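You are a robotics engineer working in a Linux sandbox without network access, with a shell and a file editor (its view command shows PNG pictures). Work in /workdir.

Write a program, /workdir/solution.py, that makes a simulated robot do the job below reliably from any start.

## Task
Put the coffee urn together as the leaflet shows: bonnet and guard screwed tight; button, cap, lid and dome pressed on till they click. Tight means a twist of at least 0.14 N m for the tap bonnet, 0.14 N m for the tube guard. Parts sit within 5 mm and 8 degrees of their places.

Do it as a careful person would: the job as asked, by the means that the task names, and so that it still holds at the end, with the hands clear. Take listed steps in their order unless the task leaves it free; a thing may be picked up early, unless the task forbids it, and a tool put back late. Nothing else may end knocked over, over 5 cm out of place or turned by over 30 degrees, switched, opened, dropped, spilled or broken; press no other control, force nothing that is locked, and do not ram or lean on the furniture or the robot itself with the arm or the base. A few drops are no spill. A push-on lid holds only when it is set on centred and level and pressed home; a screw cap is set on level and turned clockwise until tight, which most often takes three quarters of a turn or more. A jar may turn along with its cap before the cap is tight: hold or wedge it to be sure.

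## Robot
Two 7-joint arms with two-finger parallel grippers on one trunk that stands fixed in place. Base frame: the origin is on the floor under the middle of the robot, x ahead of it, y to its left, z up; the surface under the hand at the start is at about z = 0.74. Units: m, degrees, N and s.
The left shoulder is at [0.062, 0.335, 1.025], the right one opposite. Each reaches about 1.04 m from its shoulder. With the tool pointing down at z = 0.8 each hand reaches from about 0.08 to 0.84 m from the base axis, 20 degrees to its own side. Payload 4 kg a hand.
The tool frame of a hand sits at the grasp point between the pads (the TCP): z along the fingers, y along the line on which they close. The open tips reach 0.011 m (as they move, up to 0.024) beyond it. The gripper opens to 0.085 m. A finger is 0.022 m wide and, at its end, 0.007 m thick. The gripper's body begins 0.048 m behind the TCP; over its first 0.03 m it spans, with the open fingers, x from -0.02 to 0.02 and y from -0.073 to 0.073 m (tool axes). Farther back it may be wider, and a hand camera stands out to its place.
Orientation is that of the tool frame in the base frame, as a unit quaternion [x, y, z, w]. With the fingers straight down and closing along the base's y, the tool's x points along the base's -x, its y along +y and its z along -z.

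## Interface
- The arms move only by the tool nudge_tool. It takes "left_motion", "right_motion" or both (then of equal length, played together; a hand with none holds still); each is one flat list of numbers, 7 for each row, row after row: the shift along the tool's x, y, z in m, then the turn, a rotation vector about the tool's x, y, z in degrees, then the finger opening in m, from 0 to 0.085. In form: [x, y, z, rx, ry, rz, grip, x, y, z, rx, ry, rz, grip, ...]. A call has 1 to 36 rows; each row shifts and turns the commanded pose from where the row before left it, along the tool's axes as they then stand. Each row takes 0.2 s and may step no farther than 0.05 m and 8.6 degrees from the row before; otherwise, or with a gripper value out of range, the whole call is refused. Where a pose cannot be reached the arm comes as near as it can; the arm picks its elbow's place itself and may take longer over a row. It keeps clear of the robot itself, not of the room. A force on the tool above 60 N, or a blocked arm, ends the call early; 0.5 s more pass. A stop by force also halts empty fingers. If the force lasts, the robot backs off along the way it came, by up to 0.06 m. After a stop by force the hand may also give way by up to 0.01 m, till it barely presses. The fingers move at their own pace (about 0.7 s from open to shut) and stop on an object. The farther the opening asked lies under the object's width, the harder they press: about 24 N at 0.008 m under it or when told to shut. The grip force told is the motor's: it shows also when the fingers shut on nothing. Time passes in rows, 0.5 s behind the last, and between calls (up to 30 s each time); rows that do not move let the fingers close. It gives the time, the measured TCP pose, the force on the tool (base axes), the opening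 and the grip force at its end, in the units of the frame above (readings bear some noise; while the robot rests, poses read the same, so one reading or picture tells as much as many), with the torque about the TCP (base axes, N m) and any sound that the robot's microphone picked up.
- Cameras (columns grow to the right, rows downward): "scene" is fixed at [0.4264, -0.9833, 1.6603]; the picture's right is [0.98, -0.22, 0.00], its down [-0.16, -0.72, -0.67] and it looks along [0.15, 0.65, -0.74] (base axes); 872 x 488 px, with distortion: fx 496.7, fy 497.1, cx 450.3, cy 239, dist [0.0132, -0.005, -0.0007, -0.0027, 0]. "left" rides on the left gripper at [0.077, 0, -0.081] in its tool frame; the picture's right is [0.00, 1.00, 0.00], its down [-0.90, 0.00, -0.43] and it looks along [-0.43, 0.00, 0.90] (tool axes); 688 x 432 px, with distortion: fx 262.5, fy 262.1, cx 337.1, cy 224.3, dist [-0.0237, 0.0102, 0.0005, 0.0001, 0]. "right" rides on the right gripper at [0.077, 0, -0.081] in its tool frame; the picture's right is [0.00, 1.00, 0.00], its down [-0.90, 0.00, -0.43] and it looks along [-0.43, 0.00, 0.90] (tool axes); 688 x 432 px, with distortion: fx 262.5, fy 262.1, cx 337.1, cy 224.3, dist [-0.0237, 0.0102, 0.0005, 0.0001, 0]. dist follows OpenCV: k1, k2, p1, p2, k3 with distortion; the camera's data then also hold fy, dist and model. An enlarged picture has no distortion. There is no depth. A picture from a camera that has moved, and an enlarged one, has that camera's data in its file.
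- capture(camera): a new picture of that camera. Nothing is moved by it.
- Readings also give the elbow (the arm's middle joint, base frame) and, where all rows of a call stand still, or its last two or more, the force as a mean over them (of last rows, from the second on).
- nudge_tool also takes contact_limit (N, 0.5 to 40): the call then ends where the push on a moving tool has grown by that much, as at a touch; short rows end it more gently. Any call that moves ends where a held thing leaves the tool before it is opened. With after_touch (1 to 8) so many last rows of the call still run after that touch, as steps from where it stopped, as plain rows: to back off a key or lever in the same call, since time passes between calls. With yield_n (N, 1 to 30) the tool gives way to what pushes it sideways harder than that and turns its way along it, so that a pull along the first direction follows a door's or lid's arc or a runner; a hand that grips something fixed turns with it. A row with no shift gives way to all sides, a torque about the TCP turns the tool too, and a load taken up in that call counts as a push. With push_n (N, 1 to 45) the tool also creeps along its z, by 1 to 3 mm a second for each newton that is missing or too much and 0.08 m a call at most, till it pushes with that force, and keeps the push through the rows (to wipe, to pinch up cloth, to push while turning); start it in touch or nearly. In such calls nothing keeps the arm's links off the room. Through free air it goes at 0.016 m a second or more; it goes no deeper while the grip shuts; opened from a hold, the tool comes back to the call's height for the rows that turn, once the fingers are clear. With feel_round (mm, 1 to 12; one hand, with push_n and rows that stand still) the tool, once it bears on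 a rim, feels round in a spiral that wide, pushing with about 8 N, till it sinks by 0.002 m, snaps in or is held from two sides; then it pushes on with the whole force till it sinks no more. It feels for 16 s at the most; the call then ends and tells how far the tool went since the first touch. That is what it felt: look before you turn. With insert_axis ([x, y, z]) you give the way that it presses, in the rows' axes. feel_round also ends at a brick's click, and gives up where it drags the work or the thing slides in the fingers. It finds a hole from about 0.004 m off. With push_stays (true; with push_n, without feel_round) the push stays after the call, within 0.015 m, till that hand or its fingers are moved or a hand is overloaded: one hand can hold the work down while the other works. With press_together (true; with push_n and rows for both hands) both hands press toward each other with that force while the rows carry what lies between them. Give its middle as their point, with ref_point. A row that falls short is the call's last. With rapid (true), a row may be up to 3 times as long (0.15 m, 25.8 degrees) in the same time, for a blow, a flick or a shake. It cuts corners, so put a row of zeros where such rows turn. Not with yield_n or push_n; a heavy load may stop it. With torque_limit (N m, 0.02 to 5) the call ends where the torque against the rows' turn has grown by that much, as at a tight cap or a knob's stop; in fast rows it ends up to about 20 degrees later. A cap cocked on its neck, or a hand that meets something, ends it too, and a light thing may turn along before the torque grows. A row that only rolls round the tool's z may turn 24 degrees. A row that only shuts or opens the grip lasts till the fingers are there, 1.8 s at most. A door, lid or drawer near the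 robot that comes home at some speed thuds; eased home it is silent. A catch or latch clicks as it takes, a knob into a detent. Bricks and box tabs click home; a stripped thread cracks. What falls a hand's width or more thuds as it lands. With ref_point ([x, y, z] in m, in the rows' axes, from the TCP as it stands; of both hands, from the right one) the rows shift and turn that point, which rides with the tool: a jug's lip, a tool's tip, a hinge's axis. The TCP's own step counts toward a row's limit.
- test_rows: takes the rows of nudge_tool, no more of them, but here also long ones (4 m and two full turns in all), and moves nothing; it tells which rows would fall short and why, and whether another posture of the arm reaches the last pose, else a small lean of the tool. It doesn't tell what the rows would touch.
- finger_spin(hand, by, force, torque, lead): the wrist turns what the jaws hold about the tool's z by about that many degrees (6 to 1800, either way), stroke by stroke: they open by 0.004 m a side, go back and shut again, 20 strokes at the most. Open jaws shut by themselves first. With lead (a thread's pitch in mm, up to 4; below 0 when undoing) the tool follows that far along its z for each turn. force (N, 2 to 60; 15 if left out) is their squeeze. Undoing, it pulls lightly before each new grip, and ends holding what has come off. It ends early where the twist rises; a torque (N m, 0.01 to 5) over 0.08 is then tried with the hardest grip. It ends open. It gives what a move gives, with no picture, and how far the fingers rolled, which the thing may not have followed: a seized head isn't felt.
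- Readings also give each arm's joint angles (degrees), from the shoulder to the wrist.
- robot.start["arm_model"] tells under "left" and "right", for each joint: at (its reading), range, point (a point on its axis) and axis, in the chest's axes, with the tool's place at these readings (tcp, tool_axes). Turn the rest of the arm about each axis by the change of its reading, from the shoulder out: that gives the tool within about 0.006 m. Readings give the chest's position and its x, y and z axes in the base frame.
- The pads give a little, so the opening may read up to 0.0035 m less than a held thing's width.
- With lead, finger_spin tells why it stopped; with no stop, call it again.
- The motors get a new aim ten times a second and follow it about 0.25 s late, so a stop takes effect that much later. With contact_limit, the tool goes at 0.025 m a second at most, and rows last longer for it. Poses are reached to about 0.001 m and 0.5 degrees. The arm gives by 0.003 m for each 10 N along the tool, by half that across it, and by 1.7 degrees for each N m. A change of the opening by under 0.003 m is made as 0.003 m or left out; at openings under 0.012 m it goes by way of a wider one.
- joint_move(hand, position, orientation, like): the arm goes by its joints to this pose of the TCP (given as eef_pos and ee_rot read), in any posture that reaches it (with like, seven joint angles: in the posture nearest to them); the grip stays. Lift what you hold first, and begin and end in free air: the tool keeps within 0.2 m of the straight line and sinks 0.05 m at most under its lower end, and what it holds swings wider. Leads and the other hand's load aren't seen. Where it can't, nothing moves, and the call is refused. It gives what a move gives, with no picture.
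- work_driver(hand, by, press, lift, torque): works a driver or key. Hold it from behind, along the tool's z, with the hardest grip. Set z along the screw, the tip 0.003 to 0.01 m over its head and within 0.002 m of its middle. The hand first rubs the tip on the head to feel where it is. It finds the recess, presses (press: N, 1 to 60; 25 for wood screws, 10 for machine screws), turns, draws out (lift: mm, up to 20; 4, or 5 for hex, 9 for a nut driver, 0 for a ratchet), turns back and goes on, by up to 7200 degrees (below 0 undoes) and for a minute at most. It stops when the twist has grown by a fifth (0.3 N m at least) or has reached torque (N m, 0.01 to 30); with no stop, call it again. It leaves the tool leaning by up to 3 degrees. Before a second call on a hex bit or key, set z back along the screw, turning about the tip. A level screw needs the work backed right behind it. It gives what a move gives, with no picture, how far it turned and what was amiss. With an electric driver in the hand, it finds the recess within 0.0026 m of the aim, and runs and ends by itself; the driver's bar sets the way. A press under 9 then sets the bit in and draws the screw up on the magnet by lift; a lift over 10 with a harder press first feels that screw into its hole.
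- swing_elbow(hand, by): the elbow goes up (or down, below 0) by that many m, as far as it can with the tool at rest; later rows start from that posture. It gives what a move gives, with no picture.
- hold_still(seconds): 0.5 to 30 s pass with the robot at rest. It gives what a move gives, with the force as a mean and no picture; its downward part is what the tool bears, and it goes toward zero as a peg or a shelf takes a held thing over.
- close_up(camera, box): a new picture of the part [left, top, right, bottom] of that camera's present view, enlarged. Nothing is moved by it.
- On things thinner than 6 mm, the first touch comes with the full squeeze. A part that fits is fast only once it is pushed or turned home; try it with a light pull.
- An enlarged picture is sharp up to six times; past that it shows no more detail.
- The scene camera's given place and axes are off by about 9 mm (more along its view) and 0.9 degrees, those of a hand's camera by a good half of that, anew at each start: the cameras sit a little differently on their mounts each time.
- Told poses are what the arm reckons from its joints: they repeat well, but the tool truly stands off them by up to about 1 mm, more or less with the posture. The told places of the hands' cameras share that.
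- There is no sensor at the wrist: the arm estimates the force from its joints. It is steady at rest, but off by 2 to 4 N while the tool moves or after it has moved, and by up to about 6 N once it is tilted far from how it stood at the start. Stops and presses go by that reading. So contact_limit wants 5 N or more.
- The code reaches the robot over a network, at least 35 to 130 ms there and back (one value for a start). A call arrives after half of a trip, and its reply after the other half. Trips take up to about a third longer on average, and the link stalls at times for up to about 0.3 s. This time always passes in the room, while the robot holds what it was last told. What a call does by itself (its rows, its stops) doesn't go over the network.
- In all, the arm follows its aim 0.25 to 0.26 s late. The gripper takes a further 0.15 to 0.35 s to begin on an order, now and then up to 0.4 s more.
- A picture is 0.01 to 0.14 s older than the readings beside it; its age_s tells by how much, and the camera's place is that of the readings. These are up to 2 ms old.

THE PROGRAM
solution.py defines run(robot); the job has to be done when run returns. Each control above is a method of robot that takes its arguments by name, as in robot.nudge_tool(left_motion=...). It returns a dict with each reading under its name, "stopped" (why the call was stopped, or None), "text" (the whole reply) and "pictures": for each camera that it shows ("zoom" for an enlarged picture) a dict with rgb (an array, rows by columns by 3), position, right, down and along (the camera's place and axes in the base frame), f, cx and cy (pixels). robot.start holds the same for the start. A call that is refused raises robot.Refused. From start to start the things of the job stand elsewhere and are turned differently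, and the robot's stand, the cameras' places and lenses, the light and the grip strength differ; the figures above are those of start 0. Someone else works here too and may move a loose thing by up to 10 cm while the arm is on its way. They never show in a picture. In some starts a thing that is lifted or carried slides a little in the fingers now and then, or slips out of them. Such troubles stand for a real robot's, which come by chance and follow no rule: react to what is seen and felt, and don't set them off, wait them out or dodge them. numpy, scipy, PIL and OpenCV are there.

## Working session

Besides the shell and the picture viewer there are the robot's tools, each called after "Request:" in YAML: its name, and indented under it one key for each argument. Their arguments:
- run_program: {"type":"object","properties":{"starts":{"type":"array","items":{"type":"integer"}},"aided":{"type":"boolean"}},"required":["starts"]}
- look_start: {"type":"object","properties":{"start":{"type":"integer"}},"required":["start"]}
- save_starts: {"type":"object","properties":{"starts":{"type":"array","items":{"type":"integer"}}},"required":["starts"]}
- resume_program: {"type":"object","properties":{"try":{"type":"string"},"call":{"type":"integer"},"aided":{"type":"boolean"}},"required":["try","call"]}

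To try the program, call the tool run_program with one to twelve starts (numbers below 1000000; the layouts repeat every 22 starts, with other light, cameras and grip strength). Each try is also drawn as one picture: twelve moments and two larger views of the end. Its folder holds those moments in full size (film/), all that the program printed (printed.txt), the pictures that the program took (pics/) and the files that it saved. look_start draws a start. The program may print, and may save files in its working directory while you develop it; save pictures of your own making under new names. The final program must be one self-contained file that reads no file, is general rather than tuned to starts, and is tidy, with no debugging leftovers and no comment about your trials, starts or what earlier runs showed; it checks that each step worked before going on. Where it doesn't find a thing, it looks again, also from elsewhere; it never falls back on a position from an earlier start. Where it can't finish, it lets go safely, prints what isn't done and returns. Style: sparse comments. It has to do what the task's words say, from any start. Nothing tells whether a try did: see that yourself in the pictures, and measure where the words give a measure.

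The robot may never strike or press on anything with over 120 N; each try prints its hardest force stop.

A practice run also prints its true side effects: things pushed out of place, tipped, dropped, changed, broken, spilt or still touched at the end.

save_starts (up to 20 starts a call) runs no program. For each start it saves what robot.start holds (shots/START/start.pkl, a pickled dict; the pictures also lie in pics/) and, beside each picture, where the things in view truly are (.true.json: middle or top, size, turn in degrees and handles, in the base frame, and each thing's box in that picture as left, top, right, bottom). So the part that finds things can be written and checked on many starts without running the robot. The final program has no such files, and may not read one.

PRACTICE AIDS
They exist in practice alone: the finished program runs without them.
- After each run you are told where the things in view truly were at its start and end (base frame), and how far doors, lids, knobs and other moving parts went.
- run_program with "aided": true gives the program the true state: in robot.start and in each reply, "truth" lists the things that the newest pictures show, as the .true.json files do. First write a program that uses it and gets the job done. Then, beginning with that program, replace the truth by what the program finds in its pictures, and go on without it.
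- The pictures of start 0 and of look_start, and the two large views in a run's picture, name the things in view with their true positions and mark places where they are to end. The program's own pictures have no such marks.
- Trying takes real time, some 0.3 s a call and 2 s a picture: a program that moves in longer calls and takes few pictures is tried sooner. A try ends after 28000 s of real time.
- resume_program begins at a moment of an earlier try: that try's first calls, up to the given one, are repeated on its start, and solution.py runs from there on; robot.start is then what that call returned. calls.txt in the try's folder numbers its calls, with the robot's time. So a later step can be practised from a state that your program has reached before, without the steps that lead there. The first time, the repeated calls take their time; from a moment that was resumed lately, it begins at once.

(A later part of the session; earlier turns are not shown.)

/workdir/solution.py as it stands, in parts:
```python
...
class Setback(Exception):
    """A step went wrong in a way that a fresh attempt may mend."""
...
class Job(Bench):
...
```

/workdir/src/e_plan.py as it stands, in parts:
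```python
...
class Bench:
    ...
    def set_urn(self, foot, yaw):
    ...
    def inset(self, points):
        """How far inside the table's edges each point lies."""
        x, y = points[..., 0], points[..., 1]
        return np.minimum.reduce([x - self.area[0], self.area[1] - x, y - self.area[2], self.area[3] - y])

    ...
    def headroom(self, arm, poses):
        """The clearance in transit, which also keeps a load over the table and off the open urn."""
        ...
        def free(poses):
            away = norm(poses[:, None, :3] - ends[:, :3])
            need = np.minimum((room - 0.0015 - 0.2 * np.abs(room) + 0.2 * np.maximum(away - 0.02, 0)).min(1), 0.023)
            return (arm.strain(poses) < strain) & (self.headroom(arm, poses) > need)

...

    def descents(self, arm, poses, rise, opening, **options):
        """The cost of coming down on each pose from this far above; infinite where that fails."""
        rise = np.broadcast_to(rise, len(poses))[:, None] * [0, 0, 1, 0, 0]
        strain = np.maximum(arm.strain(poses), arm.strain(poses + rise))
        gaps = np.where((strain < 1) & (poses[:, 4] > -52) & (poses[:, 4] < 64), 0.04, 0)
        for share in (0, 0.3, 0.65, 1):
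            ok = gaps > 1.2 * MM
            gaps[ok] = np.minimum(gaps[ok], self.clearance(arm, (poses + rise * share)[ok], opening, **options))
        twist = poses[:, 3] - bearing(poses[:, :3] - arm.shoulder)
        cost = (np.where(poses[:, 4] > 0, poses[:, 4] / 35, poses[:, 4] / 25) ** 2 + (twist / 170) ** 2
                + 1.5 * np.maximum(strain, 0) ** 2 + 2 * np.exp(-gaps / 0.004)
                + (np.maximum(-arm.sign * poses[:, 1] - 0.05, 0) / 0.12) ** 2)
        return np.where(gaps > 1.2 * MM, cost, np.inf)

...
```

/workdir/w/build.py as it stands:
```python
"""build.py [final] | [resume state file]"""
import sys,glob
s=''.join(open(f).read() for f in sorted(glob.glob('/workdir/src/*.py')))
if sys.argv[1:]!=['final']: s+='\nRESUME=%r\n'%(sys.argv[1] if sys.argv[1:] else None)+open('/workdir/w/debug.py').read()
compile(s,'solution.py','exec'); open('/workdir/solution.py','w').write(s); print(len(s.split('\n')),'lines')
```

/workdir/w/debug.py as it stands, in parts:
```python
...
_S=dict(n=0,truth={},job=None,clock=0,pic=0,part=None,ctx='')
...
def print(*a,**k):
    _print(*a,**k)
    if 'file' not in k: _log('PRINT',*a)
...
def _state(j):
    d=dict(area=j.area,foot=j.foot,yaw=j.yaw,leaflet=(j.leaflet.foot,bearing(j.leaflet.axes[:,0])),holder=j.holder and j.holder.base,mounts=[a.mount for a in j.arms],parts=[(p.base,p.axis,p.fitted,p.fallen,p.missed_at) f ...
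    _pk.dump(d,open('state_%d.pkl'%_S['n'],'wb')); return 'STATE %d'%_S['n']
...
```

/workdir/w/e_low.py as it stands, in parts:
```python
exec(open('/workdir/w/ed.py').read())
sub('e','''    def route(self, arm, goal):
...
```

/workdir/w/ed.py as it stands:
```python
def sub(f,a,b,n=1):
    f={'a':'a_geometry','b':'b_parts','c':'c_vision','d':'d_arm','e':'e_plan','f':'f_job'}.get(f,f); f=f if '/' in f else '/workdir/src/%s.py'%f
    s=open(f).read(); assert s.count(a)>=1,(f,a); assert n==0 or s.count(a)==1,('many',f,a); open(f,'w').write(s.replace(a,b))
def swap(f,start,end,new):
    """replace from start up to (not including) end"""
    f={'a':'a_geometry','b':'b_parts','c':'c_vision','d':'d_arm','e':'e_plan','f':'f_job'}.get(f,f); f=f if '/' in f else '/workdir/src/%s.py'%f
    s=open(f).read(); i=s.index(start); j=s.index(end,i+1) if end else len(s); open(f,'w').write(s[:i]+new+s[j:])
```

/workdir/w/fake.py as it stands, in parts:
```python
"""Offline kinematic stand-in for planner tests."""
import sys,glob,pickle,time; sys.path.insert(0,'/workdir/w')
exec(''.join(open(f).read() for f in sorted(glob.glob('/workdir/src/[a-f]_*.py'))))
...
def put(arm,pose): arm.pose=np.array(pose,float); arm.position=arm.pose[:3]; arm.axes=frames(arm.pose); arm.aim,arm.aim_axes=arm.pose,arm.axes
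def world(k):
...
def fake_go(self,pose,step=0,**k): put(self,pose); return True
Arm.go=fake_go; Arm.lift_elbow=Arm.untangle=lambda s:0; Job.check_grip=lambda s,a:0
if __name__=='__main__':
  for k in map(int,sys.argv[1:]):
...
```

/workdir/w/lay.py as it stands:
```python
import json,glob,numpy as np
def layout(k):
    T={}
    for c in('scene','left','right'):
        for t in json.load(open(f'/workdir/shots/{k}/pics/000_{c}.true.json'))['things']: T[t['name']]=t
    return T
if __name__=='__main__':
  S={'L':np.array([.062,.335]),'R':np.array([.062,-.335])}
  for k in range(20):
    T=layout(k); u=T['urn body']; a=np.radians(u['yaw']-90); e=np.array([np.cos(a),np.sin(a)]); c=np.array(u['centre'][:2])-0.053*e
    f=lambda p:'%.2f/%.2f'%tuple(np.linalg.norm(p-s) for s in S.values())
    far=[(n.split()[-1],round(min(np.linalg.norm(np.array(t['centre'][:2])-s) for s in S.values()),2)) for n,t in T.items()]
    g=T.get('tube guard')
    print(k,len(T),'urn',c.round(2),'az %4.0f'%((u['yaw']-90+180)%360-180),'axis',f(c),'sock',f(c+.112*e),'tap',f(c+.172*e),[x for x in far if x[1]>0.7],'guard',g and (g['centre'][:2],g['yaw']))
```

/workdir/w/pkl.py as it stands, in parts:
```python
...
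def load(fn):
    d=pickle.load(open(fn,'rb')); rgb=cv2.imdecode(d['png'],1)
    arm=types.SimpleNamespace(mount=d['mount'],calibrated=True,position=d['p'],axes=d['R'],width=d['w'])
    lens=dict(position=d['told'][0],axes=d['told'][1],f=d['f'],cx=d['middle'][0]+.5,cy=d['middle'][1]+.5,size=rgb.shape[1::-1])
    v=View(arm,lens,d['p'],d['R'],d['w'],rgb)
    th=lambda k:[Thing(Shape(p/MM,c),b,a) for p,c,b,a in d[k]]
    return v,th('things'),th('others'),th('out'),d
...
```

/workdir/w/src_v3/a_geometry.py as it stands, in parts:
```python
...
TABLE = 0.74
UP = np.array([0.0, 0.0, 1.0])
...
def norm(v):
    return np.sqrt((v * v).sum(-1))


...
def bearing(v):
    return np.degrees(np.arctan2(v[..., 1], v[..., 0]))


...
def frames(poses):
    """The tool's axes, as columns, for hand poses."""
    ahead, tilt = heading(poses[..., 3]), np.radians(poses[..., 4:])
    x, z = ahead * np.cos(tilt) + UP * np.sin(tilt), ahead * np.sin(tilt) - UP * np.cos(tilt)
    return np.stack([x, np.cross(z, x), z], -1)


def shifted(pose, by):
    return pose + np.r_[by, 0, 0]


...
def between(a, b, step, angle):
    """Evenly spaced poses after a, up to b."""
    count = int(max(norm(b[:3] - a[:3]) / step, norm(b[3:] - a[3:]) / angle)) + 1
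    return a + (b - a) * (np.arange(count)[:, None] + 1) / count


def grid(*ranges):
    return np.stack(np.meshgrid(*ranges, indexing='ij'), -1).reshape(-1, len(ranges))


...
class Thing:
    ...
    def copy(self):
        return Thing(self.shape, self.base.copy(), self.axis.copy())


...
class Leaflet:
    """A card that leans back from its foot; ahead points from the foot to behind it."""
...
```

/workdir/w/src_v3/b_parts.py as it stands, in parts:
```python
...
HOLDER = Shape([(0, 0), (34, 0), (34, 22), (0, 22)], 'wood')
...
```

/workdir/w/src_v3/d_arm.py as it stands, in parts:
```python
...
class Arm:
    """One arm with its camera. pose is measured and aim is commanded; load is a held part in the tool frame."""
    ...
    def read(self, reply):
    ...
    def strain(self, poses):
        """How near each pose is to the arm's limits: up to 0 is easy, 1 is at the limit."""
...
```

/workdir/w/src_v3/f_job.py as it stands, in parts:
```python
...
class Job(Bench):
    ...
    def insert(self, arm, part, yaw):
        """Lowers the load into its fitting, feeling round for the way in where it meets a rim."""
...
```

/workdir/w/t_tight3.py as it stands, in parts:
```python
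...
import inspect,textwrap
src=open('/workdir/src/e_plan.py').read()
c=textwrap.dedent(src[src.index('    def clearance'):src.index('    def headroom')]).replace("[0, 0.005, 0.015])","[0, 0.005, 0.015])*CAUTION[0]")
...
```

Request:
run_program:
  starts: [143,144,145,146,147,148,149,150]

```text
start 143: the program ran to its end; ended at 362 s after 199 calls; force stops 0; side effects: none; picture: runs/058_start143/film.png
truly, at the start (base frame, m): urn body middle [0.63, -0.2, 0.842], turned -90.0 degrees; tap plunger middle [0.453, -0.048, 0.765], turned -1.0 degrees; sight tube middle [0.673, -0.476, 0.787], turned -104.0 degrees; pump stem middle [0.516, -0.402, 0.804], turned -66.0 degrees; spacer sleeve middle [0.411, -0.519, 0.75], turned -166.0 degrees; coffee basket middle [0.78, -0.01, 0.76], turned -106.0 degrees; spreader plate middle [0.754, 0.174, 0.749], turned -143.0 degrees; tap bonnet middle [0.6, -0.523, 0.747], turned 112.0 degrees; tap button middle [0.524, -0.559, 0.749], turned -53.0 degrees; tube guard middle [0.597, -0.368, 0.752], turned 112.0 degrees; guard cap middle [0.538, -0.671, 0.747], turned 144.0 degrees; urn lid middle [0.555, 0.185, 0.76], turned -79.0 degrees; lid dome middle [0.452, -0.332, 0.754], turned 56.0 degrees; tube holder middle [0.673, -0.476, 0.751], turned -104.0 degrees
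truly, at the end (base frame, m): urn body middle [0.629, -0.206, 0.842], turned -93.0 degrees; tap plunger middle [0.511, -0.199, 0.843], turned -20.0 degrees; sight tube middle [0.571, -0.203, 0.878], turned -91.0 degrees; pump stem middle [0.516, -0.402, 0.804], turned -66.0 degrees; spacer sleeve middle [0.411, -0.519, 0.75], turned -166.0 degrees; coffee basket middle [0.78, -0.01, 0.76], turned -106.0 degrees; spreader plate middle [0.754, 0.174, 0.749], turned -143.0 degrees; tap bonnet middle [0.511, -0.2, 0.843], turned 161.0 degrees; tap button middle [0.511, -0.199, 0.867], turned -10.0 degrees; tube guard middle [0.596, -0.368, 0.752], turned 45.0 degrees; guard cap middle [0.538, -0.671, 0.747], turned 144.0 degrees; urn lid middle [0.555, 0.185, 0.76], turned -79.0 degrees; lid dome middle [0.452, -0.332, 0.754], turned 56.0 degrees; tube holder middle [0.673, -0.476, 0.751], turned -104.0 degrees
Trying again: the right hand finds no free way.
Trying again: the hand has no room to fit the guard.
Trying again: the right hand finds no free way.
Trying again: the hand has no room to fit the guard.
Trying again: the right hand finds no free way.
Trying again: the hand has no room to fit the guard.
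Trying again: the right hand finds no free way.
Trying again: the hand has no room to fit the guard.
Trying again: the right hand finds no free way.
Trying again: the hand has no room to fit the guard.
Trying again: the right hand finds no free way.
Trying again: the hand has no room to fit the guard.
Stopping: the guard could not be fitted.
Not done: guard, cap, stem, sleeve, basket, spreader, lid, dome.

start 144: the program ran to its end; ended at 896 s after 587 calls; force stops 0; side effects: none; picture: runs/058_start144/film.png
truly, at the start (base frame, m): urn body middle [0.657, -0.13, 0.842], turned -86.0 degrees; tap plunger middle [0.532, -0.468, 0.765], turned -112.0 degrees; sight tube middle [0.689, -0.427, 0.787], turned -94.0 degrees; pump stem middle [0.709, -0.311, 0.804], turned 4.0 degrees; spacer sleeve middle [0.437, -0.364, 0.75], turned -106.0 degrees; coffee basket middle [0.717, 0.135, 0.76], turned -22.0 degrees; spreader plate middle [0.824, 0.312, 0.749], turned -120.0 degrees; tap bonnet middle [0.528, 0.038, 0.747], turned 177.0 degrees; tap button middle [0.463, -0.538, 0.749], turned 6.0 degrees; tube guard middle [0.536, -0.34, 0.752], turned 134.0 degrees; guard cap middle [0.598, -0.49, 0.747], turned -19.0 degrees; urn lid middle [0.519, 0.294, 0.76], turned -143.0 degrees; lid dome middle [0.461, -0.112, 0.754], turned -127.0 degrees
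truly, at the end (base frame, m): urn body middle [0.652, -0.132, 0.842], turned -87.0 degrees; tap plunger middle [0.534, -0.137, 0.843], turned -61.0 degrees; sight tube middle [0.593, -0.136, 0.878], turned -80.0 degrees; pump stem middle [0.705, -0.13, 0.872], turned -10.0 degrees; spacer sleeve middle [0.706, -0.13, 0.871], turned 15.0 degrees; coffee basket middle [0.706, -0.13, 0.901], turned -47.0 degrees; spreader plate middle [0.706, -0.131, 0.93], turned -105.0 degrees; tap bonnet middle [0.533, -0.138, 0.843], turned 177.0 degrees; tap button middle [0.534, -0.137, 0.867], turned 55.0 degrees; tube guard middle [0.593, -0.135, 0.88], turned 127.0 degrees; guard cap middle [0.593, -0.135, 0.924], turned 18.0 degrees; urn lid middle [0.705, -0.13, 0.958], turned 155.0 degrees; lid dome middle [0.705, -0.13, 0.983], turned -49.0 degrees
Trying again: the fingers missed the spreader.
Trying again: the spreader is not where it was.
The urn is together.

start 145: the program ran to its end; ended at 1085 s after 679 calls; force stops 0; side effects: none; picture: runs/058_start145/film.png
truly, at the start (base frame, m): urn body middle [0.667, -0.174, 0.842], turned -170.0 degrees; tap plunger middle [0.403, -0.562, 0.765], turned -106.0 degrees; sight tube middle [0.605, -0.476, 0.787], turned -65.0 degrees; pump stem middle [0.698, -0.408, 0.804], turned 19.0 degrees; spacer sleeve middle [0.423, -0.233, 0.75], turned -29.0 degrees; coffee basket middle [0.746, 0.085, 0.76], turned -83.0 degrees; spreader plate middle [0.724, 0.296, 0.749], turned 112.0 degrees; tap bonnet middle [0.577, -0.357, 0.747], turned -17.0 degrees; tap button middle [0.692, -0.476, 0.749], turned -159.0 degrees; tube guard middle [0.486, -0.4, 0.752], turned 18.0 degrees; guard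 cap middle [0.47, -0.271, 0.747], turned 90.0 degrees; urn lid middle [0.484, 0.149, 0.76], turned -126.0 degrees; lid dome middle [0.42, -0.028, 0.754], turned -164.0 degrees; tube holder middle [0.605, -0.476, 0.751], turned -65.0 degrees
truly, at the end (base frame, m): urn body middle [0.662, -0.169, 0.842], turned -171.0 degrees; sight tube middle [0.654, -0.111, 0.878], turned 26.0 degrees; pump stem middle [0.67, -0.221, 0.872], turned 36.0 degrees; spacer sleeve middle [0.671, -0.22, 0.871], turned -125.0 degrees; coffee basket middle [0.671, -0.221, 0.901], turned -88.0 degrees; spreader plate middle [0.67, -0.221, 0.93], turned 26.0 degrees; tap bonnet middle [0.645, -0.052, 0.843], turned 57.0 degrees; tap button middle [0.645, -0.051, 0.867], turned -91.0 degrees; tube guard middle [0.654, -0.111, 0.88], turned -137.0 degrees; guard cap middle [0.654, -0.111, 0.924], turned 24.0 degrees; urn lid middle [0.67, -0.222, 0.958], turned -164.0 degrees; lid dome middle [0.67, -0.222, 0.983], turned 76.0 degrees; tube holder middle [0.605, -0.476, 0.751], turned -65.0 degrees
Trying again: the cap slipped out of the fingers.
Trying again: the cap slipped out of the fingers.
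The urn is together.

start 146: the program ran to its end; ended at 878 s after 553 calls; force stops 0; side effects: none; picture: runs/058_start146/film.png
truly, at the start (base frame, m): urn body middle [0.589, -0.233, 0.842], turned 178.0 degrees; tap plunger middle [0.602, -0.416, 0.765], turned -31.0 degrees; sight tube middle [0.511, -0.411, 0.787], turned -78.0 degrees; pump stem middle [0.37, -0.376, 0.804], turned -133.0 degrees; spacer sleeve middle [0.618, -0.53, 0.75], turned -44.0 degrees; coffee basket middle [0.795, -0.041, 0.76], turned 98.0 degrees; spreader plate middle [0.831, 0.195, 0.749], turned -57.0 degrees; tap bonnet middle [0.677, -0.408, 0.747], turned -74.0 degrees; tap button middle [0.383, -0.232, 0.749], turned -16.0 degrees; tube guard middle [0.596, -0.604, 0.752], turned 91.0 degrees; guard cap middle [0.507, -0.551, 0.747], turned -113.0 degrees; urn lid middle [0.492, 0.179, 0.76], turned -105.0 degrees; lid dome middle [0.482, 0.015, 0.754], turned 110.0 degrees; tube holder middle [0.511, -0.411, 0.751], turned -78.0 degrees
truly, at the end (base frame, m): urn body middle [0.587, -0.229, 0.842], turned 178.0 degrees; sight tube middle [0.589, -0.17, 0.878], turned 83.0 degrees; pump stem middle [0.585, -0.282, 0.872], turned -120.0 degrees; spacer sleeve middle [0.585, -0.283, 0.871], turned -26.0 degrees; coffee basket middle [0.585, -0.283, 0.901], turned 36.0 degrees; spreader plate middle [0.584, -0.282, 0.93], turned 165.0 degrees; tap bonnet middle [0.592, -0.11, 0.843], turned -15.0 degrees; tap button middle [0.592, -0.11, 0.867], turned -26.0 degrees; tube guard middle [0.589, -0.17, 0.88], turned -9.0 degrees; guard cap middle [0.589, -0.17, 0.924], turned -39.0 degrees; urn lid middle [0.585, -0.282, 0.958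], turned -150.0 degrees; lid dome middle [0.585, -0.282, 0.983], turned 77.0 degrees; tube holder middle [0.511, -0.411, 0.751], turned -78.0 degrees
The urn is together.

start 147: the program ran to its end; ended at 891 s after 572 calls; force stops 0; side effects: none; picture: runs/058_start147/film.png
truly, at the start (base frame, m): urn body middle [0.646, -0.146, 0.842], turned -91.0 degrees; tap plunger middle [0.437, -0.199, 0.765], turned -66.0 degrees; sight tube middle [0.568, -0.392, 0.787], turned -72.0 degrees; pump stem middle [0.587, -0.314, 0.804], turned -164.0 degrees; spacer sleeve middle [0.48, -0.449, 0.75], turned -36.0 degrees; coffee basket middle [0.528, 0.061, 0.76], turned -123.0 degrees; spreader plate middle [0.726, 0.262, 0.749], turned 100.0 degrees; tap bonnet middle [0.697, -0.555, 0.747], turned -20.0 degrees; tap button middle [0.721, -0.373, 0.749], turned 123.0 degrees; tube guard middle [0.437, -0.282, 0.752], turned 115.0 degrees; guard cap middle [0.369, -0.15, 0.747], turned 125.0 degrees; urn lid middle [0.486, 0.299, 0.76], turned 103.0 degrees; lid dome middle [0.392, 0.001, 0.754], turned -155.0 degrees; tube holder middle [0.568, -0.392, 0.751], turned -72.0 degrees
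truly, at the end (base frame, m): urn body middle [0.643, -0.148, 0.842], turned -92.0 degrees; tap plunger middle [0.524, -0.144, 0.843], turned -33.0 degrees; sight tube middle [0.584, -0.146, 0.878], turned -61.0 degrees; pump stem middle [0.696, -0.149, 0.872], turned 150.0 degrees; spacer sleeve middle [0.696, -0.15, 0.871], turned 93.0 degrees; coffee basket middle [0.695, -0.149, 0.901], turned 176.0 degrees; spreader plate middle [0.696, -0.149, 0.93], turned 103.0 degrees; tap bonnet middle [0.524, -0.144, 0.843], turned 41.0 degrees; tap button middle [0.524, -0.144, 0.867], turned 149.0 degrees; tube guard middle [0.584, -0.146, 0.88], turned 110.0 degrees; guard cap middle [0.584, -0.146, 0.924], turned 114.0 degrees; urn lid middle [0.696, -0.149, 0.958], turned 23.0 degrees; lid dome middle [0.696, -0.149, 0.983], turned -94.0 degrees; tube holder middle [0.568, -0.392, 0.751], turned -72.0 degrees
The urn is together.

start 148: the program ran to its end; ended at 1021 s after 625 calls; force stops 0; side effects: none; picture: runs/058_start148/film.png
truly, at the start (base frame, m): urn body middle [0.612, -0.005, 0.842], turned -89.0 degrees; tap plunger middle [0.661, -0.313, 0.765], turned 174.0 degrees; sight tube middle [0.601, -0.33, 0.787], turned -69.0 degrees; pump stem middle [0.775, -0.166, 0.804], turned 67.0 degrees; spacer sleeve middle [0.448, -0.306, 0.75], turned 75.0 degrees; coffee basket middle [0.664, 0.205, 0.76], turned -11.0 degrees; spreader plate middle [0.765, 0.406, 0.749], turned -101.0 degrees; tap bonnet middle [0.528, -0.33, 0.747], turned 10.0 degrees; tap button middle [0.694, -0.157, 0.749], turned 67.0 degrees; tube guard middle [0.414, -0.181, 0.752], turned 39.0 degrees; guard cap middle [0.758, -0.266, 0.747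], turned -118.0 degrees; urn lid middle [0.553, 0.406, 0.76], turned 48.0 degrees; lid dome middle [0.544, 0.166, 0.754], turned 128.0 degrees; tube holder middle [0.601, -0.33, 0.751], turned -69.0 degrees
truly, at the end (base frame, m): urn body middle [0.607, -0.008, 0.842], turned -89.0 degrees; tap plunger middle [0.489, -0.009, 0.843], turned -151.0 degrees; sight tube middle [0.549, -0.008, 0.878], turned -66.0 degrees; spacer sleeve middle [0.66, -0.007, 0.871], turned -149.0 degrees; coffee basket middle [0.66, -0.007, 0.901], turned -54.0 degrees; spreader plate middle [0.661, -0.006, 0.93], turned -142.0 degrees; tap bonnet middle [0.489, -0.009, 0.843], turned 46.0 degrees; tap button middle [0.489, -0.009, 0.867], turned -150.0 degrees; tube guard middle [0.549, -0.008, 0.88], turned 143.0 degrees; guard cap middle [0.549, -0.008, 0.924], turned -90.0 degrees; urn lid middle [0.661, -0.007, 0.958], turned -66.0 degrees; lid dome middle [0.661, -0.007, 0.983], turned 79.0 degrees; tube holder middle [0.601, -0.33, 0.751], turned -69.0 degrees
Trying again: the guard slipped out of the fingers.
Trying again: the spreader slipped out of the fingers.
Trying again: the dome slipped out of the fingers.
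The urn is together.

start 149: the program ran to its end; ended at 984 s after 677 calls; force stops 0; side effects: none; picture: runs/058_start149/film.png
truly, at the start (base frame, m): urn body middle [0.737, -0.173, 0.842], turned 84.0 degrees; tap plunger middle [0.579, -0.635, 0.765], turned 145.0 degrees; sight tube middle [0.566, -0.436, 0.787], turned -106.0 degrees; pump stem middle [0.695, -0.349, 0.804], turned 84.0 degrees; spacer sleeve middle [0.537, -0.269, 0.75], turned 138.0 degrees; coffee basket middle [0.493, -0.033, 0.76], turned 0.0 degrees; spreader plate middle [0.737, 0.109, 0.749], turned 101.0 degrees; tap bonnet middle [0.497, -0.331, 0.747], turned -57.0 degrees; tap button middle [0.73, -0.53, 0.749], turned -113.0 degrees; tube guard middle [0.56, -0.54, 0.752], turned -122.0 degrees; guard cap middle [0.49, -0.483, 0.747], turned -113.0 degrees; urn lid middle [0.503, 0.195, 0.76], turned -26.0 degrees; lid dome middle [0.541, -0.203, 0.754], turned 11.0 degrees; tube holder middle [0.566, -0.436, 0.751], turned -106.0 degrees
truly, at the end (base frame, m): urn body middle [0.719, -0.176, 0.842], turned 80.0 degrees; sight tube middle [0.777, -0.186, 0.878], turned -166.0 degrees; pump stem middle [0.666, -0.166, 0.872], turned 85.0 degrees; spacer sleeve middle [0.667, -0.167, 0.871], turned -129.0 degrees; coffee basket middle [0.666, -0.167, 0.901], turned -94.0 degrees; spreader plate middle [0.666, -0.166, 0.93], turned 83.0 degrees; tap bonnet middle [0.836, -0.197, 0.843], turned -103.0 degrees; tap button middle [0.836, -0.197, 0.867], turned -132.0 degrees; tube guard middle [0.777, -0.186, 0.88], turned -77.0 degrees; guard cap middle [0.777, -0.186, 0.924], turned -7.0 degrees; urn lid middle [0.667, -0.166, 0.958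], turned -76.0 degrees; lid dome middle [0.667, -0.166, 0.983], turned 101.0 degrees; tube holder middle [0.566, -0.436, 0.751], turned -106.0 degrees
The urn is together.

start 150: the program ran to its end; ended at 915 s after 562 calls; force stops 0; side effects: none; picture: runs/058_start150/film.png
truly, at the start (base frame, m): urn body middle [0.63, -0.15, 0.842], turned -90.0 degrees; tap plunger middle [0.518, -0.45, 0.765], turned -5.0 degrees; sight tube middle [0.716, -0.397, 0.787], turned -117.0 degrees; pump stem middle [0.613, -0.369, 0.804], turned -93.0 degrees; spacer sleeve middle [0.754, -0.322, 0.75], turned 34.0 degrees; coffee basket middle [0.73, 0.061, 0.76], turned -173.0 degrees; spreader plate middle [0.759, 0.246, 0.749], turned -78.0 degrees; tap bonnet middle [0.597, -0.292, 0.747], turned -49.0 degrees; tap button middle [0.567, -0.541, 0.749], turned -140.0 degrees; tube guard middle [0.45, -0.514, 0.752], turned 153.0 degrees; guard cap middle [0.709, -0.507, 0.747], turned 149.0 degrees; urn lid middle [0.503, 0.104, 0.76], turned -31.0 degrees; lid dome middle [0.437, -0.247, 0.754], turned -5.0 degrees; tube holder middle [0.716, -0.397, 0.751], turned -117.0 degrees
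truly, at the end (base frame, m): urn body middle [0.627, -0.151, 0.842], turned -91.0 degrees; tap plunger middle [0.509, -0.15, 0.843], turned 45.0 degrees; sight tube middle [0.569, -0.151, 0.878], turned -107.0 degrees; pump stem middle [0.681, -0.151, 0.872], turned -118.0 degrees; coffee basket middle [0.682, -0.151, 0.901], turned -173.0 degrees; spreader plate middle [0.681, -0.152, 0.93], turned -49.0 degrees; tap bonnet middle [0.508, -0.15, 0.843], turned 9.0 degrees; tap button middle [0.509, -0.15, 0.867], turned -99.0 degrees; tube guard middle [0.568, -0.151, 0.88], turned -86.0 degrees; guard cap middle [0.568, -0.151, 0.924], turned -174.0 degrees; urn lid middle [0.68, -0.152, 0.958], turned -74.0 degrees; lid dome middle [0.68, -0.152, 0.983], turned -107.0 degrees
The urn is together.
```

View /workdir/runs/058_start143/film.png

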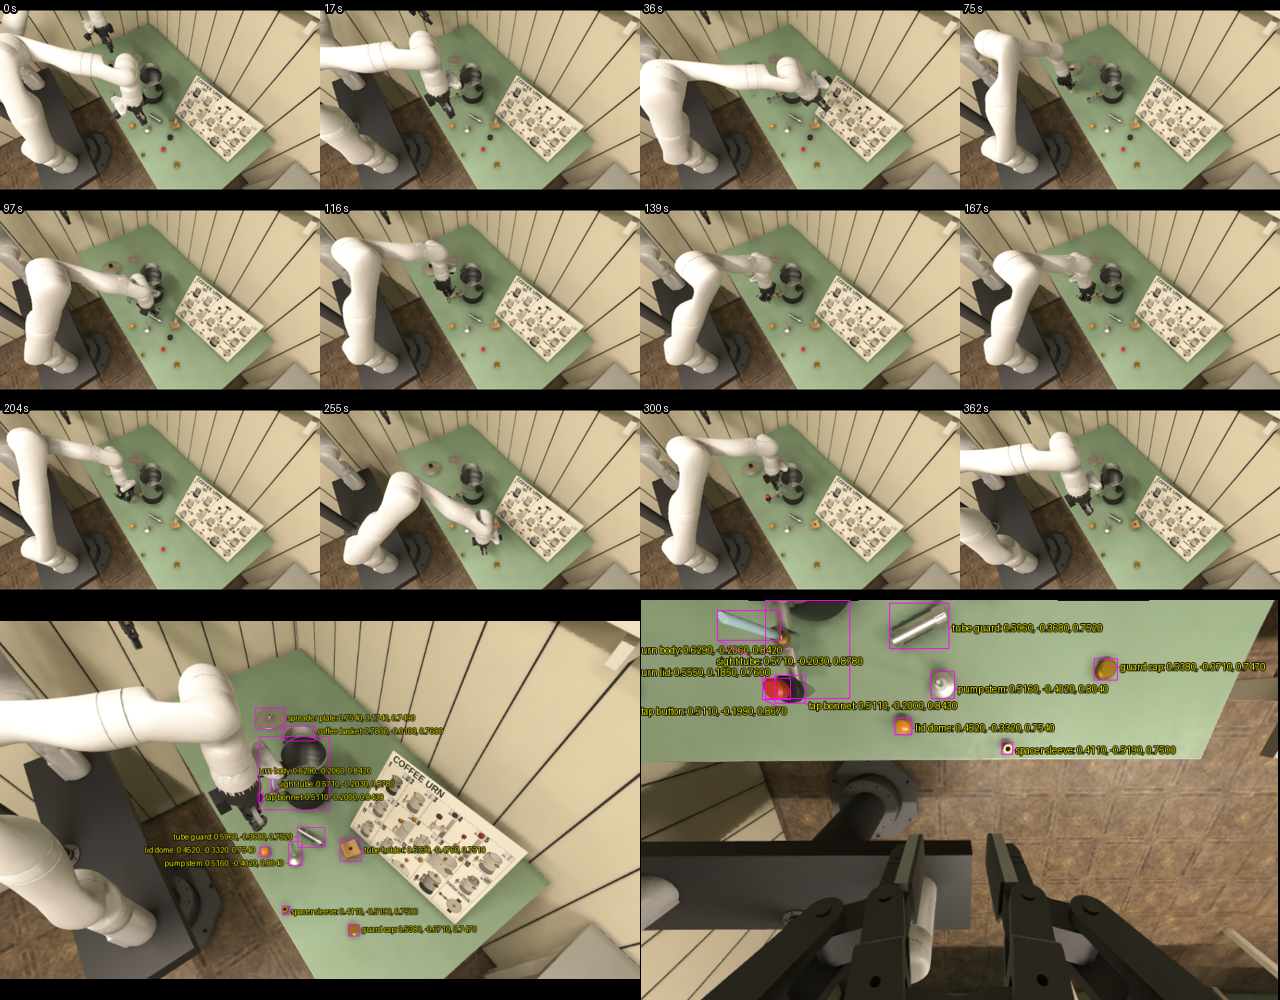

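```bash
cd /workdir; tail -22 runs/058_start143/calls.txt | tr '\n' ';'; python3 w/build.py; cat >> solution.py <<'E'

_route0=Job.route
def _route(j,arm,goal):
    try: return _route0(j,arm,goal)
    except Setback:
        _state(j); _pk.dump(dict(side=arm.side,pose=arm.pose,goal=goal,opening=arm.opening,width=arm.width,part=arm.part and arm.part.name,load=arm.load and (arm.load.base,arm.load.axis)),open('noway_%d.pkl'%_S['n'],'wb')); raise
Job.route=_route
_inst=Job.install
def _install(j,p):
    if p.name=='cap': raise Setback('enough')
    return _inst(j,p)
Job.install=_install
E
```

```text
178 296.6 s nudge_tool;179 299.8 s nudge_tool;180 301.4 s nudge_tool;181 302.8 s nudge_tool;182 303.5 s nudge_tool;183 303.6 s close_up;184 306.2 s nudge_tool;185 308.3 s nudge_tool;186 308.4 s close_up;187 312.5 s nudge_tool;188 312.5 s close_up;189 315.4 s nudge_tool;190 318.0 s nudge_tool;191 319.8 s nudge_tool;192 321.4 s nudge_tool;193 354.3 s nudge_tool;194 355.5 s nudge_tool;195 357.1 s nudge_tool;196 357.8 s nudge_tool;197 358.6 s nudge_tool;198 360.4 s nudge_tool;199 361.9 s nudge_tool;1911 lines
```

Request:
run_program:
  starts: [143,141]

```text
start 143: the program ran to its end; ended at 583 s after 325 calls; force stops 0; side effects: none; picture: runs/059_start143/film.png
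truly, at the start (base frame, m): urn body middle [0.63, -0.2, 0.842], turned -90.0 degrees; tap plunger middle [0.453, -0.048, 0.765], turned -1.0 degrees; sight tube middle [0.673, -0.476, 0.787], turned -104.0 degrees; pump stem middle [0.516, -0.402, 0.804], turned -66.0 degrees; spacer sleeve middle [0.411, -0.519, 0.75], turned -166.0 degrees; coffee basket middle [0.78, -0.01, 0.76], turned -106.0 degrees; spreader plate middle [0.754, 0.174, 0.749], turned -143.0 degrees; tap bonnet middle [0.6, -0.523, 0.747], turned 112.0 degrees; tap button middle [0.524, -0.559, 0.749], turned -53.0 degrees; tube guard middle [0.597, -0.368, 0.752], turned 112.0 degrees; guard cap middle [0.538, -0.671, 0.747], turned 144.0 degrees; urn lid middle [0.555, 0.185, 0.76], turned -79.0 degrees; lid dome middle [0.452, -0.332, 0.754], turned 56.0 degrees; tube holder middle [0.673, -0.476, 0.751], turned -104.0 degrees
truly, at the end (base frame, m): urn body middle [0.626, -0.204, 0.842], turned -90.0 degrees; tap plunger middle [0.507, -0.204, 0.843], turned -6.0 degrees; sight tube middle [0.567, -0.205, 0.878], turned -89.0 degrees; pump stem middle [0.516, -0.402, 0.804], turned -66.0 degrees; spacer sleeve middle [0.411, -0.519, 0.75], turned -166.0 degrees; coffee basket middle [0.78, -0.01, 0.76], turned -106.0 degrees; spreader plate middle [0.754, 0.174, 0.749], turned -143.0 degrees; tap bonnet middle [0.508, -0.204, 0.843], turned 171.0 degrees; tap button middle [0.507, -0.204, 0.867], turned -10.0 degrees; tube guard middle [0.568, -0.204, 0.88], turned 82.0 degrees; guard cap middle [0.538, -0.671, 0.747], turned 144.0 degrees; urn lid middle [0.555, 0.185, 0.76], turned -79.0 degrees; lid dome middle [0.452, -0.332, 0.754], turned 56.0 degrees; tube holder middle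 [0.673, -0.476, 0.751], turned -104.0 degrees
Trying again: the right hand finds no free way.
Trying again: the hand has no room to fit the guard.
Trying again: the right hand finds no free way.
Trying again: the hand has no room to fit the guard.
Trying again: the right hand finds no free way.
Trying again: the hand has no room to fit the guard.
Stopping: enough.
Not done: cap, stem, sleeve, basket, spreader, lid, dome.
calls 325, robot time 583, cpu 101, mem 384 MB

start 141: the program ran to its end; ended at 544 s after 314 calls; force stops 0; side effects: none; picture: runs/059_start141/film.png
truly, at the start (base frame, m): urn body middle [0.577, -0.069, 0.842], turned -91.0 degrees; tap plunger middle [0.562, -0.28, 0.765], turned 13.0 degrees; sight tube middle [0.712, -0.381, 0.787], turned -99.0 degrees; pump stem middle [0.541, -0.232, 0.804], turned 98.0 degrees; spacer sleeve middle [0.554, -0.362, 0.75], turned -168.0 degrees; coffee basket middle [0.718, 0.155, 0.76], turned 89.0 degrees; spreader plate middle [0.654, 0.317, 0.749], turned 38.0 degrees; tap bonnet middle [0.426, -0.297, 0.747], turned -70.0 degrees; tap button middle [0.443, -0.35, 0.749], turned 10.0 degrees; tube guard middle [0.492, -0.477, 0.752], turned -56.0 degrees; guard cap middle [0.628, -0.326, 0.747], turned 20.0 degrees; urn lid middle [0.428, 0.271, 0.76], turned 52.0 degrees; lid dome middle [0.398, 0.072, 0.754], turned -94.0 degrees; tube holder middle [0.712, -0.381, 0.751], turned -99.0 degrees
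truly, at the end (base frame, m): urn body middle [0.575, -0.071, 0.842], turned -92.0 degrees; tap plunger middle [0.456, -0.067, 0.843], turned 73.0 degrees; sight tube middle [0.516, -0.069, 0.878], turned -95.0 degrees; pump stem middle [0.541, -0.232, 0.804], turned 98.0 degrees; spacer sleeve middle [0.554, -0.362, 0.75], turned -168.0 degrees; coffee basket middle [0.718, 0.155, 0.76], turned 89.0 degrees; spreader plate middle [0.654, 0.317, 0.749], turned 38.0 degrees; tap bonnet middle [0.456, -0.067, 0.843], turned -37.0 degrees; tap button middle [0.456, -0.067, 0.867], turned 62.0 degrees; tube guard middle [0.516, -0.069, 0.88], turned 119.0 degrees; guard cap middle [0.628, -0.326, 0.747], turned 20.0 degrees; urn lid middle [0.428, 0.271, 0.76], turned 52.0 degrees; lid dome middle [0.398, 0.072, 0.754], turned -94.0 degrees
Stopping: enough.
Not done: cap, stem, sleeve, basket, spreader, lid, dome.
calls 314, robot time 544, cpu 43, mem 392 MB
```

```bash
cd /workdir; ls runs/059_start143/*.pkl; grep -A40 "> install guard" runs/059_start143/log.txt | sed -E 's/ F \[[^]]*\] Tz[^w]*w/ w/' | cut -c1-150 | head -48
cat > w/t_noway.py <<'E'
import sys; sys.path.insert(0,'/workdir/w')
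from fake import *
def load(run,n):
    d=pickle.load(open(f'/workdir/runs/{run}/state_{n}.pkl','rb')); r=pickle.load(open(f'/workdir/runs/{run}/noway_{n}.pkl','rb'))
    j=world(0); j.area=d['area']; j.leaflet=Leaflet(*d['leaflet']); j.holder=Thing(HOLDER,d['holder'])
    for p,s in zip(j.parts,d['parts']): p.base,p.axis,p.fitted,p.fallen,p.missed_at=s
    j.set_urn(d['foot'],d['yaw']); arm=j.arms[r['side']=='right']; put(arm,r['pose']); arm.opening,arm.width=r['opening'],r['width']
    if r['load']: arm.part=[p for p in j.parts if p.name==r['part']][0]; arm.load=Thing(arm.part.shape,*r['load'])
    return j,arm,r['goal']
if __name__=='__main__':
    j,arm,goal=load(sys.argv[1],sys.argv[2]); ends=np.array([arm.pose,goal])
    print(ends,j.headroom(arm,ends),arm.strain(ends))
    for e in ends:
        P=np.array([shifted(e,UP*h) for h in (0.01,0.02,0.03,0.045,0.06,0.08,0.1,0.13,0.16,0.2,0.24)]); print(j.headroom(arm,P)*1000,arm.strain(P),sep='\n')
E
python3 w/t_noway.py 059_start143 $(ls runs/059_start143/noway* | head -1 | grep -o '[0-9]*.pkl' | cut -d. -f1)
```

```text
runs/059_start143/noway_196.pkl
runs/059_start143/state_140.pkl
runs/059_start143/state_164.pkl
runs/059_start143/state_186.pkl
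runs/059_start143/state_196.pkl
runs/059_start143/state_323.pkl
runs/059_start143/state_34.pkl
runs/059_start143/state_57.pkl
runs/059_start143/wide.pkl
186 t303 > install guard
186 t303 > pick guard
186 t303 > plan guard
186 t303 < plan right [-60.   0.] [541.1  61.1  13.7] [45.  0.] cpu1.2
187 t306     . r  3  [ 526.5 -286.1  228.4] [-16.1   6. ] w34.4   
188 t308     . r  7  [ 583.  -334.5   76. ] [-60.    0.3] w34.4  q9,43,15 
188 t308 > locate right guard
189 t308   fit fits/031_guard_locate q0.09 shift [ -7.1 -11.8  -0. ] turn 0.0
189 t308   fit fits/032_guard_locate q0.47 shift [-4.9 -2.  -0.3] turn 5.3
189 t308   fit fits/033_guard_locate q0.11 shift [ -5.1 -10.3  -0.1] turn 0.0
189 t308 < locate no truth cpu2.3
189 t308 > plan guard
189 t308 < plan right [-68.3   0. ] [541.1  61.1  13.7] [45.  0.] cpu1.1
190 t313     . r  2  [ 582.9 -333.2   76.6] [-68.2   0.1] w34.4   
190 t313 > locate right guard
191 t313   fit fits/034_guard_locate q0.12 shift [ -5.8 -15.2  -0. ] turn 0.0
191 t313   fit fits/035_guard_locate q0.47 shift [ 0.4 -0.1 -0.3] turn 0.4
191 t313   fit fits/036_guard_locate q0.12 shift [-8.7 -9.1  0. ] turn 0.0
191 t313 < locate no truth cpu2.2
192 t315     . r  1  [ 582.9 -333.2   76.5] [-68.1   0.1] w34.4   
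193 t316     . r  2  [ 583.7 -332.9   75.2] [-68.1   0.1] w34.4   
194 t319     . r  10 c6 [ 582.8 -333.    25.8] [-68.1   0.1] w34.4   
195 t321     . r  1  [ 582.8 -333.2   25.8] [-68.1   0.1] w22.1   
196 t322     . r  5  [ 583.2 -333.4   75.2] [-68.1   0.1] w22.1 b63.1 q10,43,17 
196 t322 > set_down right  
196 t322 PRINT Trying again: the right hand finds no free way.
196 t322 > insert right guard 
196 t322 PRINT Trying again: the hand has no room to fit the guard.
196 t322 > set_down right  
196 t322 PRINT Trying again: the right hand finds no free way.
196 t322 > insert right guard 
196 t322 PRINT Trying again: the hand has no room to fit the guard.
196 t322 > set_down right  
196 t322 PRINT Trying again: the right hand finds no free way.
196 t322 > insert right guard 
196 t322 PRINT Trying again: the hand has no room to fit the guard.
196 t322 > set_down right  
197 t354     . r  7  [ 437.  -293.3  108.6] [-30.8   4.9] w21.6 b103.2 q16,24,11 
198 t356     . r  4  [ 366.  -280.    86.9] [-17.7  -0.5] w21.6 b73.8  
199 t359     . r  12  [414.7  14.5  89.1] [26.3 -4.5] w21.6 b70.4 q38,41,-7 
200 t360     . r  4  [483.3   3.6  61.2] [44.9  0. ] w21.6 b49.0  
[[  0.583  -0.333   0.815 -68.079   0.128]
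 [  0.484   0.004   0.801  45.      0.128]] [0.017 0.021] [-0.132 -0.153]
[18.515 19.667 20.454 22.    26.651 29.181 37.658 40.    40.    40.    40.   ]
[-0.186 -0.241 -0.296 -0.38  -0.466 -0.583 -0.702 -0.886 -1.041 -1.017 -0.657]
[27.134 33.134 37.364 36.561 38.106 39.818 40.    40.    36.029 26.174 24.5  ]
[-0.204 -0.256 -0.309 -0.389 -0.472 -0.584 -0.699 -0.708 -0.708 -0.708 -0.507]
```

```bash
cd /workdir; cat > w/t_collect.py <<'E'
"""Collects route problems from the offline job: t_collect.py out layouts..."""
import sys,io,contextlib,copy; sys.path.insert(0,'/workdir/w')
import fake
from fake import *
Arm.tangled=False
OUTF=sys.argv.pop(1); REC=[]
def snap(j,arm,goal):
    return dict(area=j.area,foot=j.foot,yaw=j.yaw,leaflet=(j.leaflet.foot,bearing(j.leaflet.axes[:,0])),holder=j.holder.base,parts=[(p.base,p.axis,p.fitted) for p in j.parts],
      side=arm.side,pose=arm.pose,goal=goal,opening=arm.opening,width=arm.width,part=arm.part and arm.part.name,load=arm.load and (arm.load.base,arm.load.axis))
def route(j,arm,goal):
    REC.append(copy.deepcopy(snap(j,arm,goal))); return [goal]
Job.route=route
src=open('/workdir/w/fake.py').read().split("if __name__=='__main__':")[1]
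OUT=io.StringIO()
with contextlib.redirect_stdout(OUT): exec('if 1:'+src)
pickle.dump(REC,open(OUTF,'wb')); print(len(REC),sum(bool(r['load']) for r in REC))
E
export OMP_NUM_THREADS=1 OPENBLAS_NUM_THREADS=1
python3 w/t_collect.py w/rp_a.pkl 0 1 2 3 4 5 6 7 8 9 & python3 w/t_collect.py w/rp_b.pkl 10 11 12 13 14 15 16 17 18 19; wait; sed -n '/def route/,/finds no free way/p' src/e_plan.py
```

```text
574 256
589 260
    def route(self, arm, goal):
        """Waypoints to the goal: the cheapest free way through a random map of poses."""
        ends = np.array([arm.pose, goal])
        room, strain = self.headroom(arm, ends), max(1, arm.strain(ends).max() + 0.1)

        def free(poses):
            away = norm(poses[:, None, :3] - ends[:, :3])
            need = np.minimum((room - 0.0015 - 0.2 * np.abs(room) + 0.2 * np.maximum(away - 0.02, 0)).min(1), 0.023)
            return (arm.strain(poses) < strain) & (self.headroom(arm, poses) > need)

        if (not arm.load or norm((goal - arm.pose)[:2]) < 0.12) and free(between(*ends, 0.012, 5)).all():
            return [goal]
        line = np.linspace(*ends, 5) * [1, 1, 0, 1, 1]
        line = np.vstack([shifted(line, UP * (ends[:, 2].min() + h)) for h in (0.01, 0.04, 0.07)])
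        for count in (200, 600):
            nodes = ends[0] + self.random.uniform(0, 1, (count, 1)) * (ends[1] - ends[0])
            nodes += self.random.normal(0, 1, nodes.shape) * [0.09, 0.09, 0, 30, 12] * (count / 200) ** 0.4
            nodes[:, 2] = self.random.triangular(TABLE + 0.07, TABLE + 0.1, TABLE + 0.5, count)
            nodes = np.vstack([*(shifted(ends, UP * h) for h in (0.03, 0.06, 0.1, 0.16, 0.24)), line, nodes])
            nodes = np.vstack([ends, nodes[(np.abs(nodes[:, 4]) < 65) & free(nodes)]])
            apart, tolls, checked = nodes[:, None] - nodes, self.toll(arm, nodes) / 2, set()
            lengths = np.hypot(norm(apart[..., :3]), norm(apart[..., 3:]) / 250) * (tolls[:, None] + tolls) + 0.02
            for _ in range(count * 2):
                total, before = dijkstra(lengths, indices=1, return_predecessors=True)
                if np.isinf(total[0]):
                    break
                path = [0]
                while path[-1] != 1:
                    path.append(before[path[-1]])
                for a, b in set(zip(path, path[1:])) - checked:
                    if not free(between(nodes[a], nodes[b], 0.012, 5)).all():
                        lengths[a, b] = lengths[b, a] = 0
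                        break
                    checked.add((a, b))
                else:
                    return nodes[path[1:]]
        raise Setback(f'the {arm.side} hand finds no free way')
```

```bash
cd /workdir; cat > w/t_bench.py <<'E'
import sys,inspect,textwrap,re; sys.path.insert(0,'/workdir/w')
from fake import *
import fake,t_noway
G=vars(fake)
code=open('/workdir/src/e_plan.py').read(); code=textwrap.dedent(code[code.index('    def route('):code.index('    def descents(')])
V={'now':code,
 'inf3':code.replace("lengths[a, b] = lengths[b, a] = 0","lengths[[a, b]] *= 1.03; lengths[:, [a, b]] *= 1.03; lengths[a, b] = lengths[b, a] = 0"),
 'inf10':code.replace("lengths[a, b] = lengths[b, a] = 0","lengths[[a, b]] *= 1.1; lengths[:, [a, b]] *= 1.1; lengths[a, b] = lengths[b, a] = 0"),
 'mid':code.replace("if not free(between(nodes[a], nodes[b], 0.012, 5)).all():","way = between(nodes[a], nodes[b], 0.012, 5); ok = free(way)\n                if not ok.all():").replace("lengths[a, b] = lengths[b, a] = 0","hit = way[~ok][(~ok).sum() // 2]; s = nodes[:, :3] - hit[:3]; t = np.clip((s[:, None] * apart[..., :3]).sum(-1) / (norm(apart[..., :3]) ** 2 + 1e-9), 0, 1); lengths *= 1 + 0.2 * (norm(s[:, None] - t[..., None] * apart[..., :3]) < 0.03); lengths[a, b] = lengths[b, a] = 0"),
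}
cnt=[0]; _dj=G['dijkstra']
def dj(*a,**k): cnt[0]+=1; return _dj(*a,**k)
G['dijkstra']=dj
def setup(j,r):
    j.area=r['area']; j.leaflet=Leaflet(*r['leaflet']); j.holder=Thing(HOLDER,r['holder'])
    for p,s in zip(j.parts,r['parts']): p.base,p.axis,p.fitted=s
    j.set_urn(r['foot'],r['yaw']); arm=j.arms[r['side']=='right']; put(arm,r['pose']); arm.opening,arm.width=r['opening'],r['width']; arm.load=None
    if r['load']: arm.part=[p for p in j.parts if p.name==r['part']][0]; arm.load=Thing(arm.part.shape,*r['load'])
    return j,arm,r['goal']
def solve(f,j,arm,goal):
    cnt[0]=0; t0=time.process_time()
    try: w=f(j,arm,goal)
    except Setback: return 1,cnt[0],time.process_time()-t0,0,0,0,0
    t=time.process_time()-t0
    P=np.vstack([arm.pose,w]); pts=np.vstack([np.linspace(a,b,30) for a,b in zip(P,P[1:])]); c=pts[:,:3]+(frames(pts)@arm.load.centre if arm.load else 0)
    d=np.r_[0,norm(np.diff(c,axis=0))]+1e-9; h=c[:,2]-TABLE-(arm.load.shape.height/2 if arm.load else 0)
    return 0,cnt[0],t,d.sum(),(h*d).sum()/d.sum(),(d*np.exp(-j.inset(c)/(0.02+0.4*np.maximum(h,0)))).sum()/d.sum(),len(w)
R=pickle.load(open('/workdir/w/rp_a.pkl','rb'))+pickle.load(open('/workdir/w/rp_b.pkl','rb'))
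R=[r for r in R if r['load'] and norm((r['goal']-r['pose'])[:2])>0.12]
for name in sys.argv[1:]:
    ns={}; exec(V[name],G,ns); f=ns['route']; j=world(0)
    A=np.array([solve(f,*setup(j,r)) for r in R]); print(name,len(R),'fail iters cpu len h off legs',A.mean(0),'iters p90/p99/max',np.percentile(A[:,1],[90,99,100]),flush=True)
    j,arm,goal=t_noway.load('059_start143',196); A=np.array([solve(f,j,arm,goal) for _ in range(6)]); print('   hard',A[:,0],A[:,1],A.mean(0),flush=True)
E
export OMP_NUM_THREADS=1 OPENBLAS_NUM_THREADS=1
python3 w/t_bench.py now inf10 > w/b1.txt & python3 w/t_bench.py inf3 mid > w/b2.txt; wait; cat w/b1.txt w/b2.txt
```

```text
now 266 fail iters cpu len h off legs [ 0.004 80.32   0.537  0.425  0.124  0.072  3.086] iters p90/p99/max [ 140.    774.35 1600.  ]
   hard [1. 1. 0. 0. 1. 1.] [1600. 1600. 1391. 1003. 1600. 1600.] [   0.667 1465.667   14.128    0.18     0.01     0.047    1.333]
inf10 266 fail iters cpu len h off legs [ 0.    26.97   0.211  0.433  0.132  0.086  3.229] iters p90/p99/max [ 58.5 167.5 240. ]
   hard [0. 0. 0. 0. 0. 0.] [180. 228. 230. 190. 224. 174.] [  0.    204.333   1.952   0.706   0.129   0.145   5.167]
inf3 266 fail iters cpu len h off legs [ 0.    66.282  0.457  0.431  0.127  0.076  3.169] iters p90/p99/max [ 113.5  875.2 1424. ]
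   hard [0. 0. 0. 0. 0. 0.] [1000. 1062. 1034.  844. 1260. 1271.] [   0.    1078.5     10.56     0.586    0.084    0.14     4.   ]
mid 266 fail iters cpu len h off legs [ 0.    16.158  0.156  0.445  0.127  0.074  3.402] iters p90/p99/max [ 33.    77.45 136.  ]
   hard [0. 0. 0. 0. 0. 0.] [84. 88. 90. 88. 76. 57.] [ 0.    80.5    0.831  0.625  0.099  0.11   4.833]
```

```bash
cd /workdir; cat > w/e_mid.py <<'E'
exec(open('/workdir/w/ed.py').read())
sub('a','''def grid(*ranges):''','''def passing(points, spot):
    """How near to a spot the straight way between each two points passes."""
    out, apart = points[:, None] - spot, points[:, None] - points
    return norm(out - apart * np.clip((out * apart).sum(-1) / (norm(apart) ** 2 + 1e-9), 0, 1)[..., None])


def grid(*ranges):''')
sub('e','''                    if not free(between(nodes[a], nodes[b], 0.012, 5)).all():
                        lengths[a, b] = lengths[b, a] = 0
''','''                    way = between(nodes[a], nodes[b], 0.012, 5)
                    blocked = way[~free(way), :3]
                    if len(blocked):
                        lengths[passing(nodes[:, :3], blocked[len(blocked) // 2]) < 0.03] *= 1.2
                        lengths[a, b] = lengths[b, a] = 0
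''')
E
python3 w/e_mid.py; export OMP_NUM_THREADS=1 OPENBLAS_NUM_THREADS=1
sed -i 's/^Arm.go=fake_go; /Arm.go=fake_go; Arm.tangled=False; /' w/fake.py
cat > w/t_all.py <<'E'
import sys; sys.argv=sys.argv[:1]+[]; exec(open('/workdir/w/t_bench.py').read().split("R=[r for r")[0])
j=world(0); f=Job.route
for name,S in (('empty',[r for r in R if not r['load']]),('load',[r for r in R if r['load']])):
    A=np.array([solve(f,*setup(j,r)) for r in S]); print(name,len(S),'fail iters cpu len h off legs',A.mean(0),'iters p90/p99/max',np.percentile(A[:,1],[90,99,100]),'cpu max',A[:,2].max(),flush=True)
E
python3 w/t_all.py > w/b1.txt & timeout 540 python3 w/t_full.py 501 60 > w/b2.txt; wait; cat w/b1.txt; wc -l w/b2.txt; grep -E "FAIL|free way" w/b2.txt | cut -c1-250
```

```text
empty 647 fail iters cpu len h off legs [0.    1.549 0.016 0.213 0.164 0.175 1.385] iters p90/p99/max [ 5.   17.54 41.  ] cpu max 0.18430195699999974
load 516 fail iters cpu len h off legs [0.    8.302 0.061 0.248 0.157 0.087 2.258] iters p90/p99/max [ 23.    58.55 108.  ] cpu max 0.669902300000004
60 w/b2.txt
```

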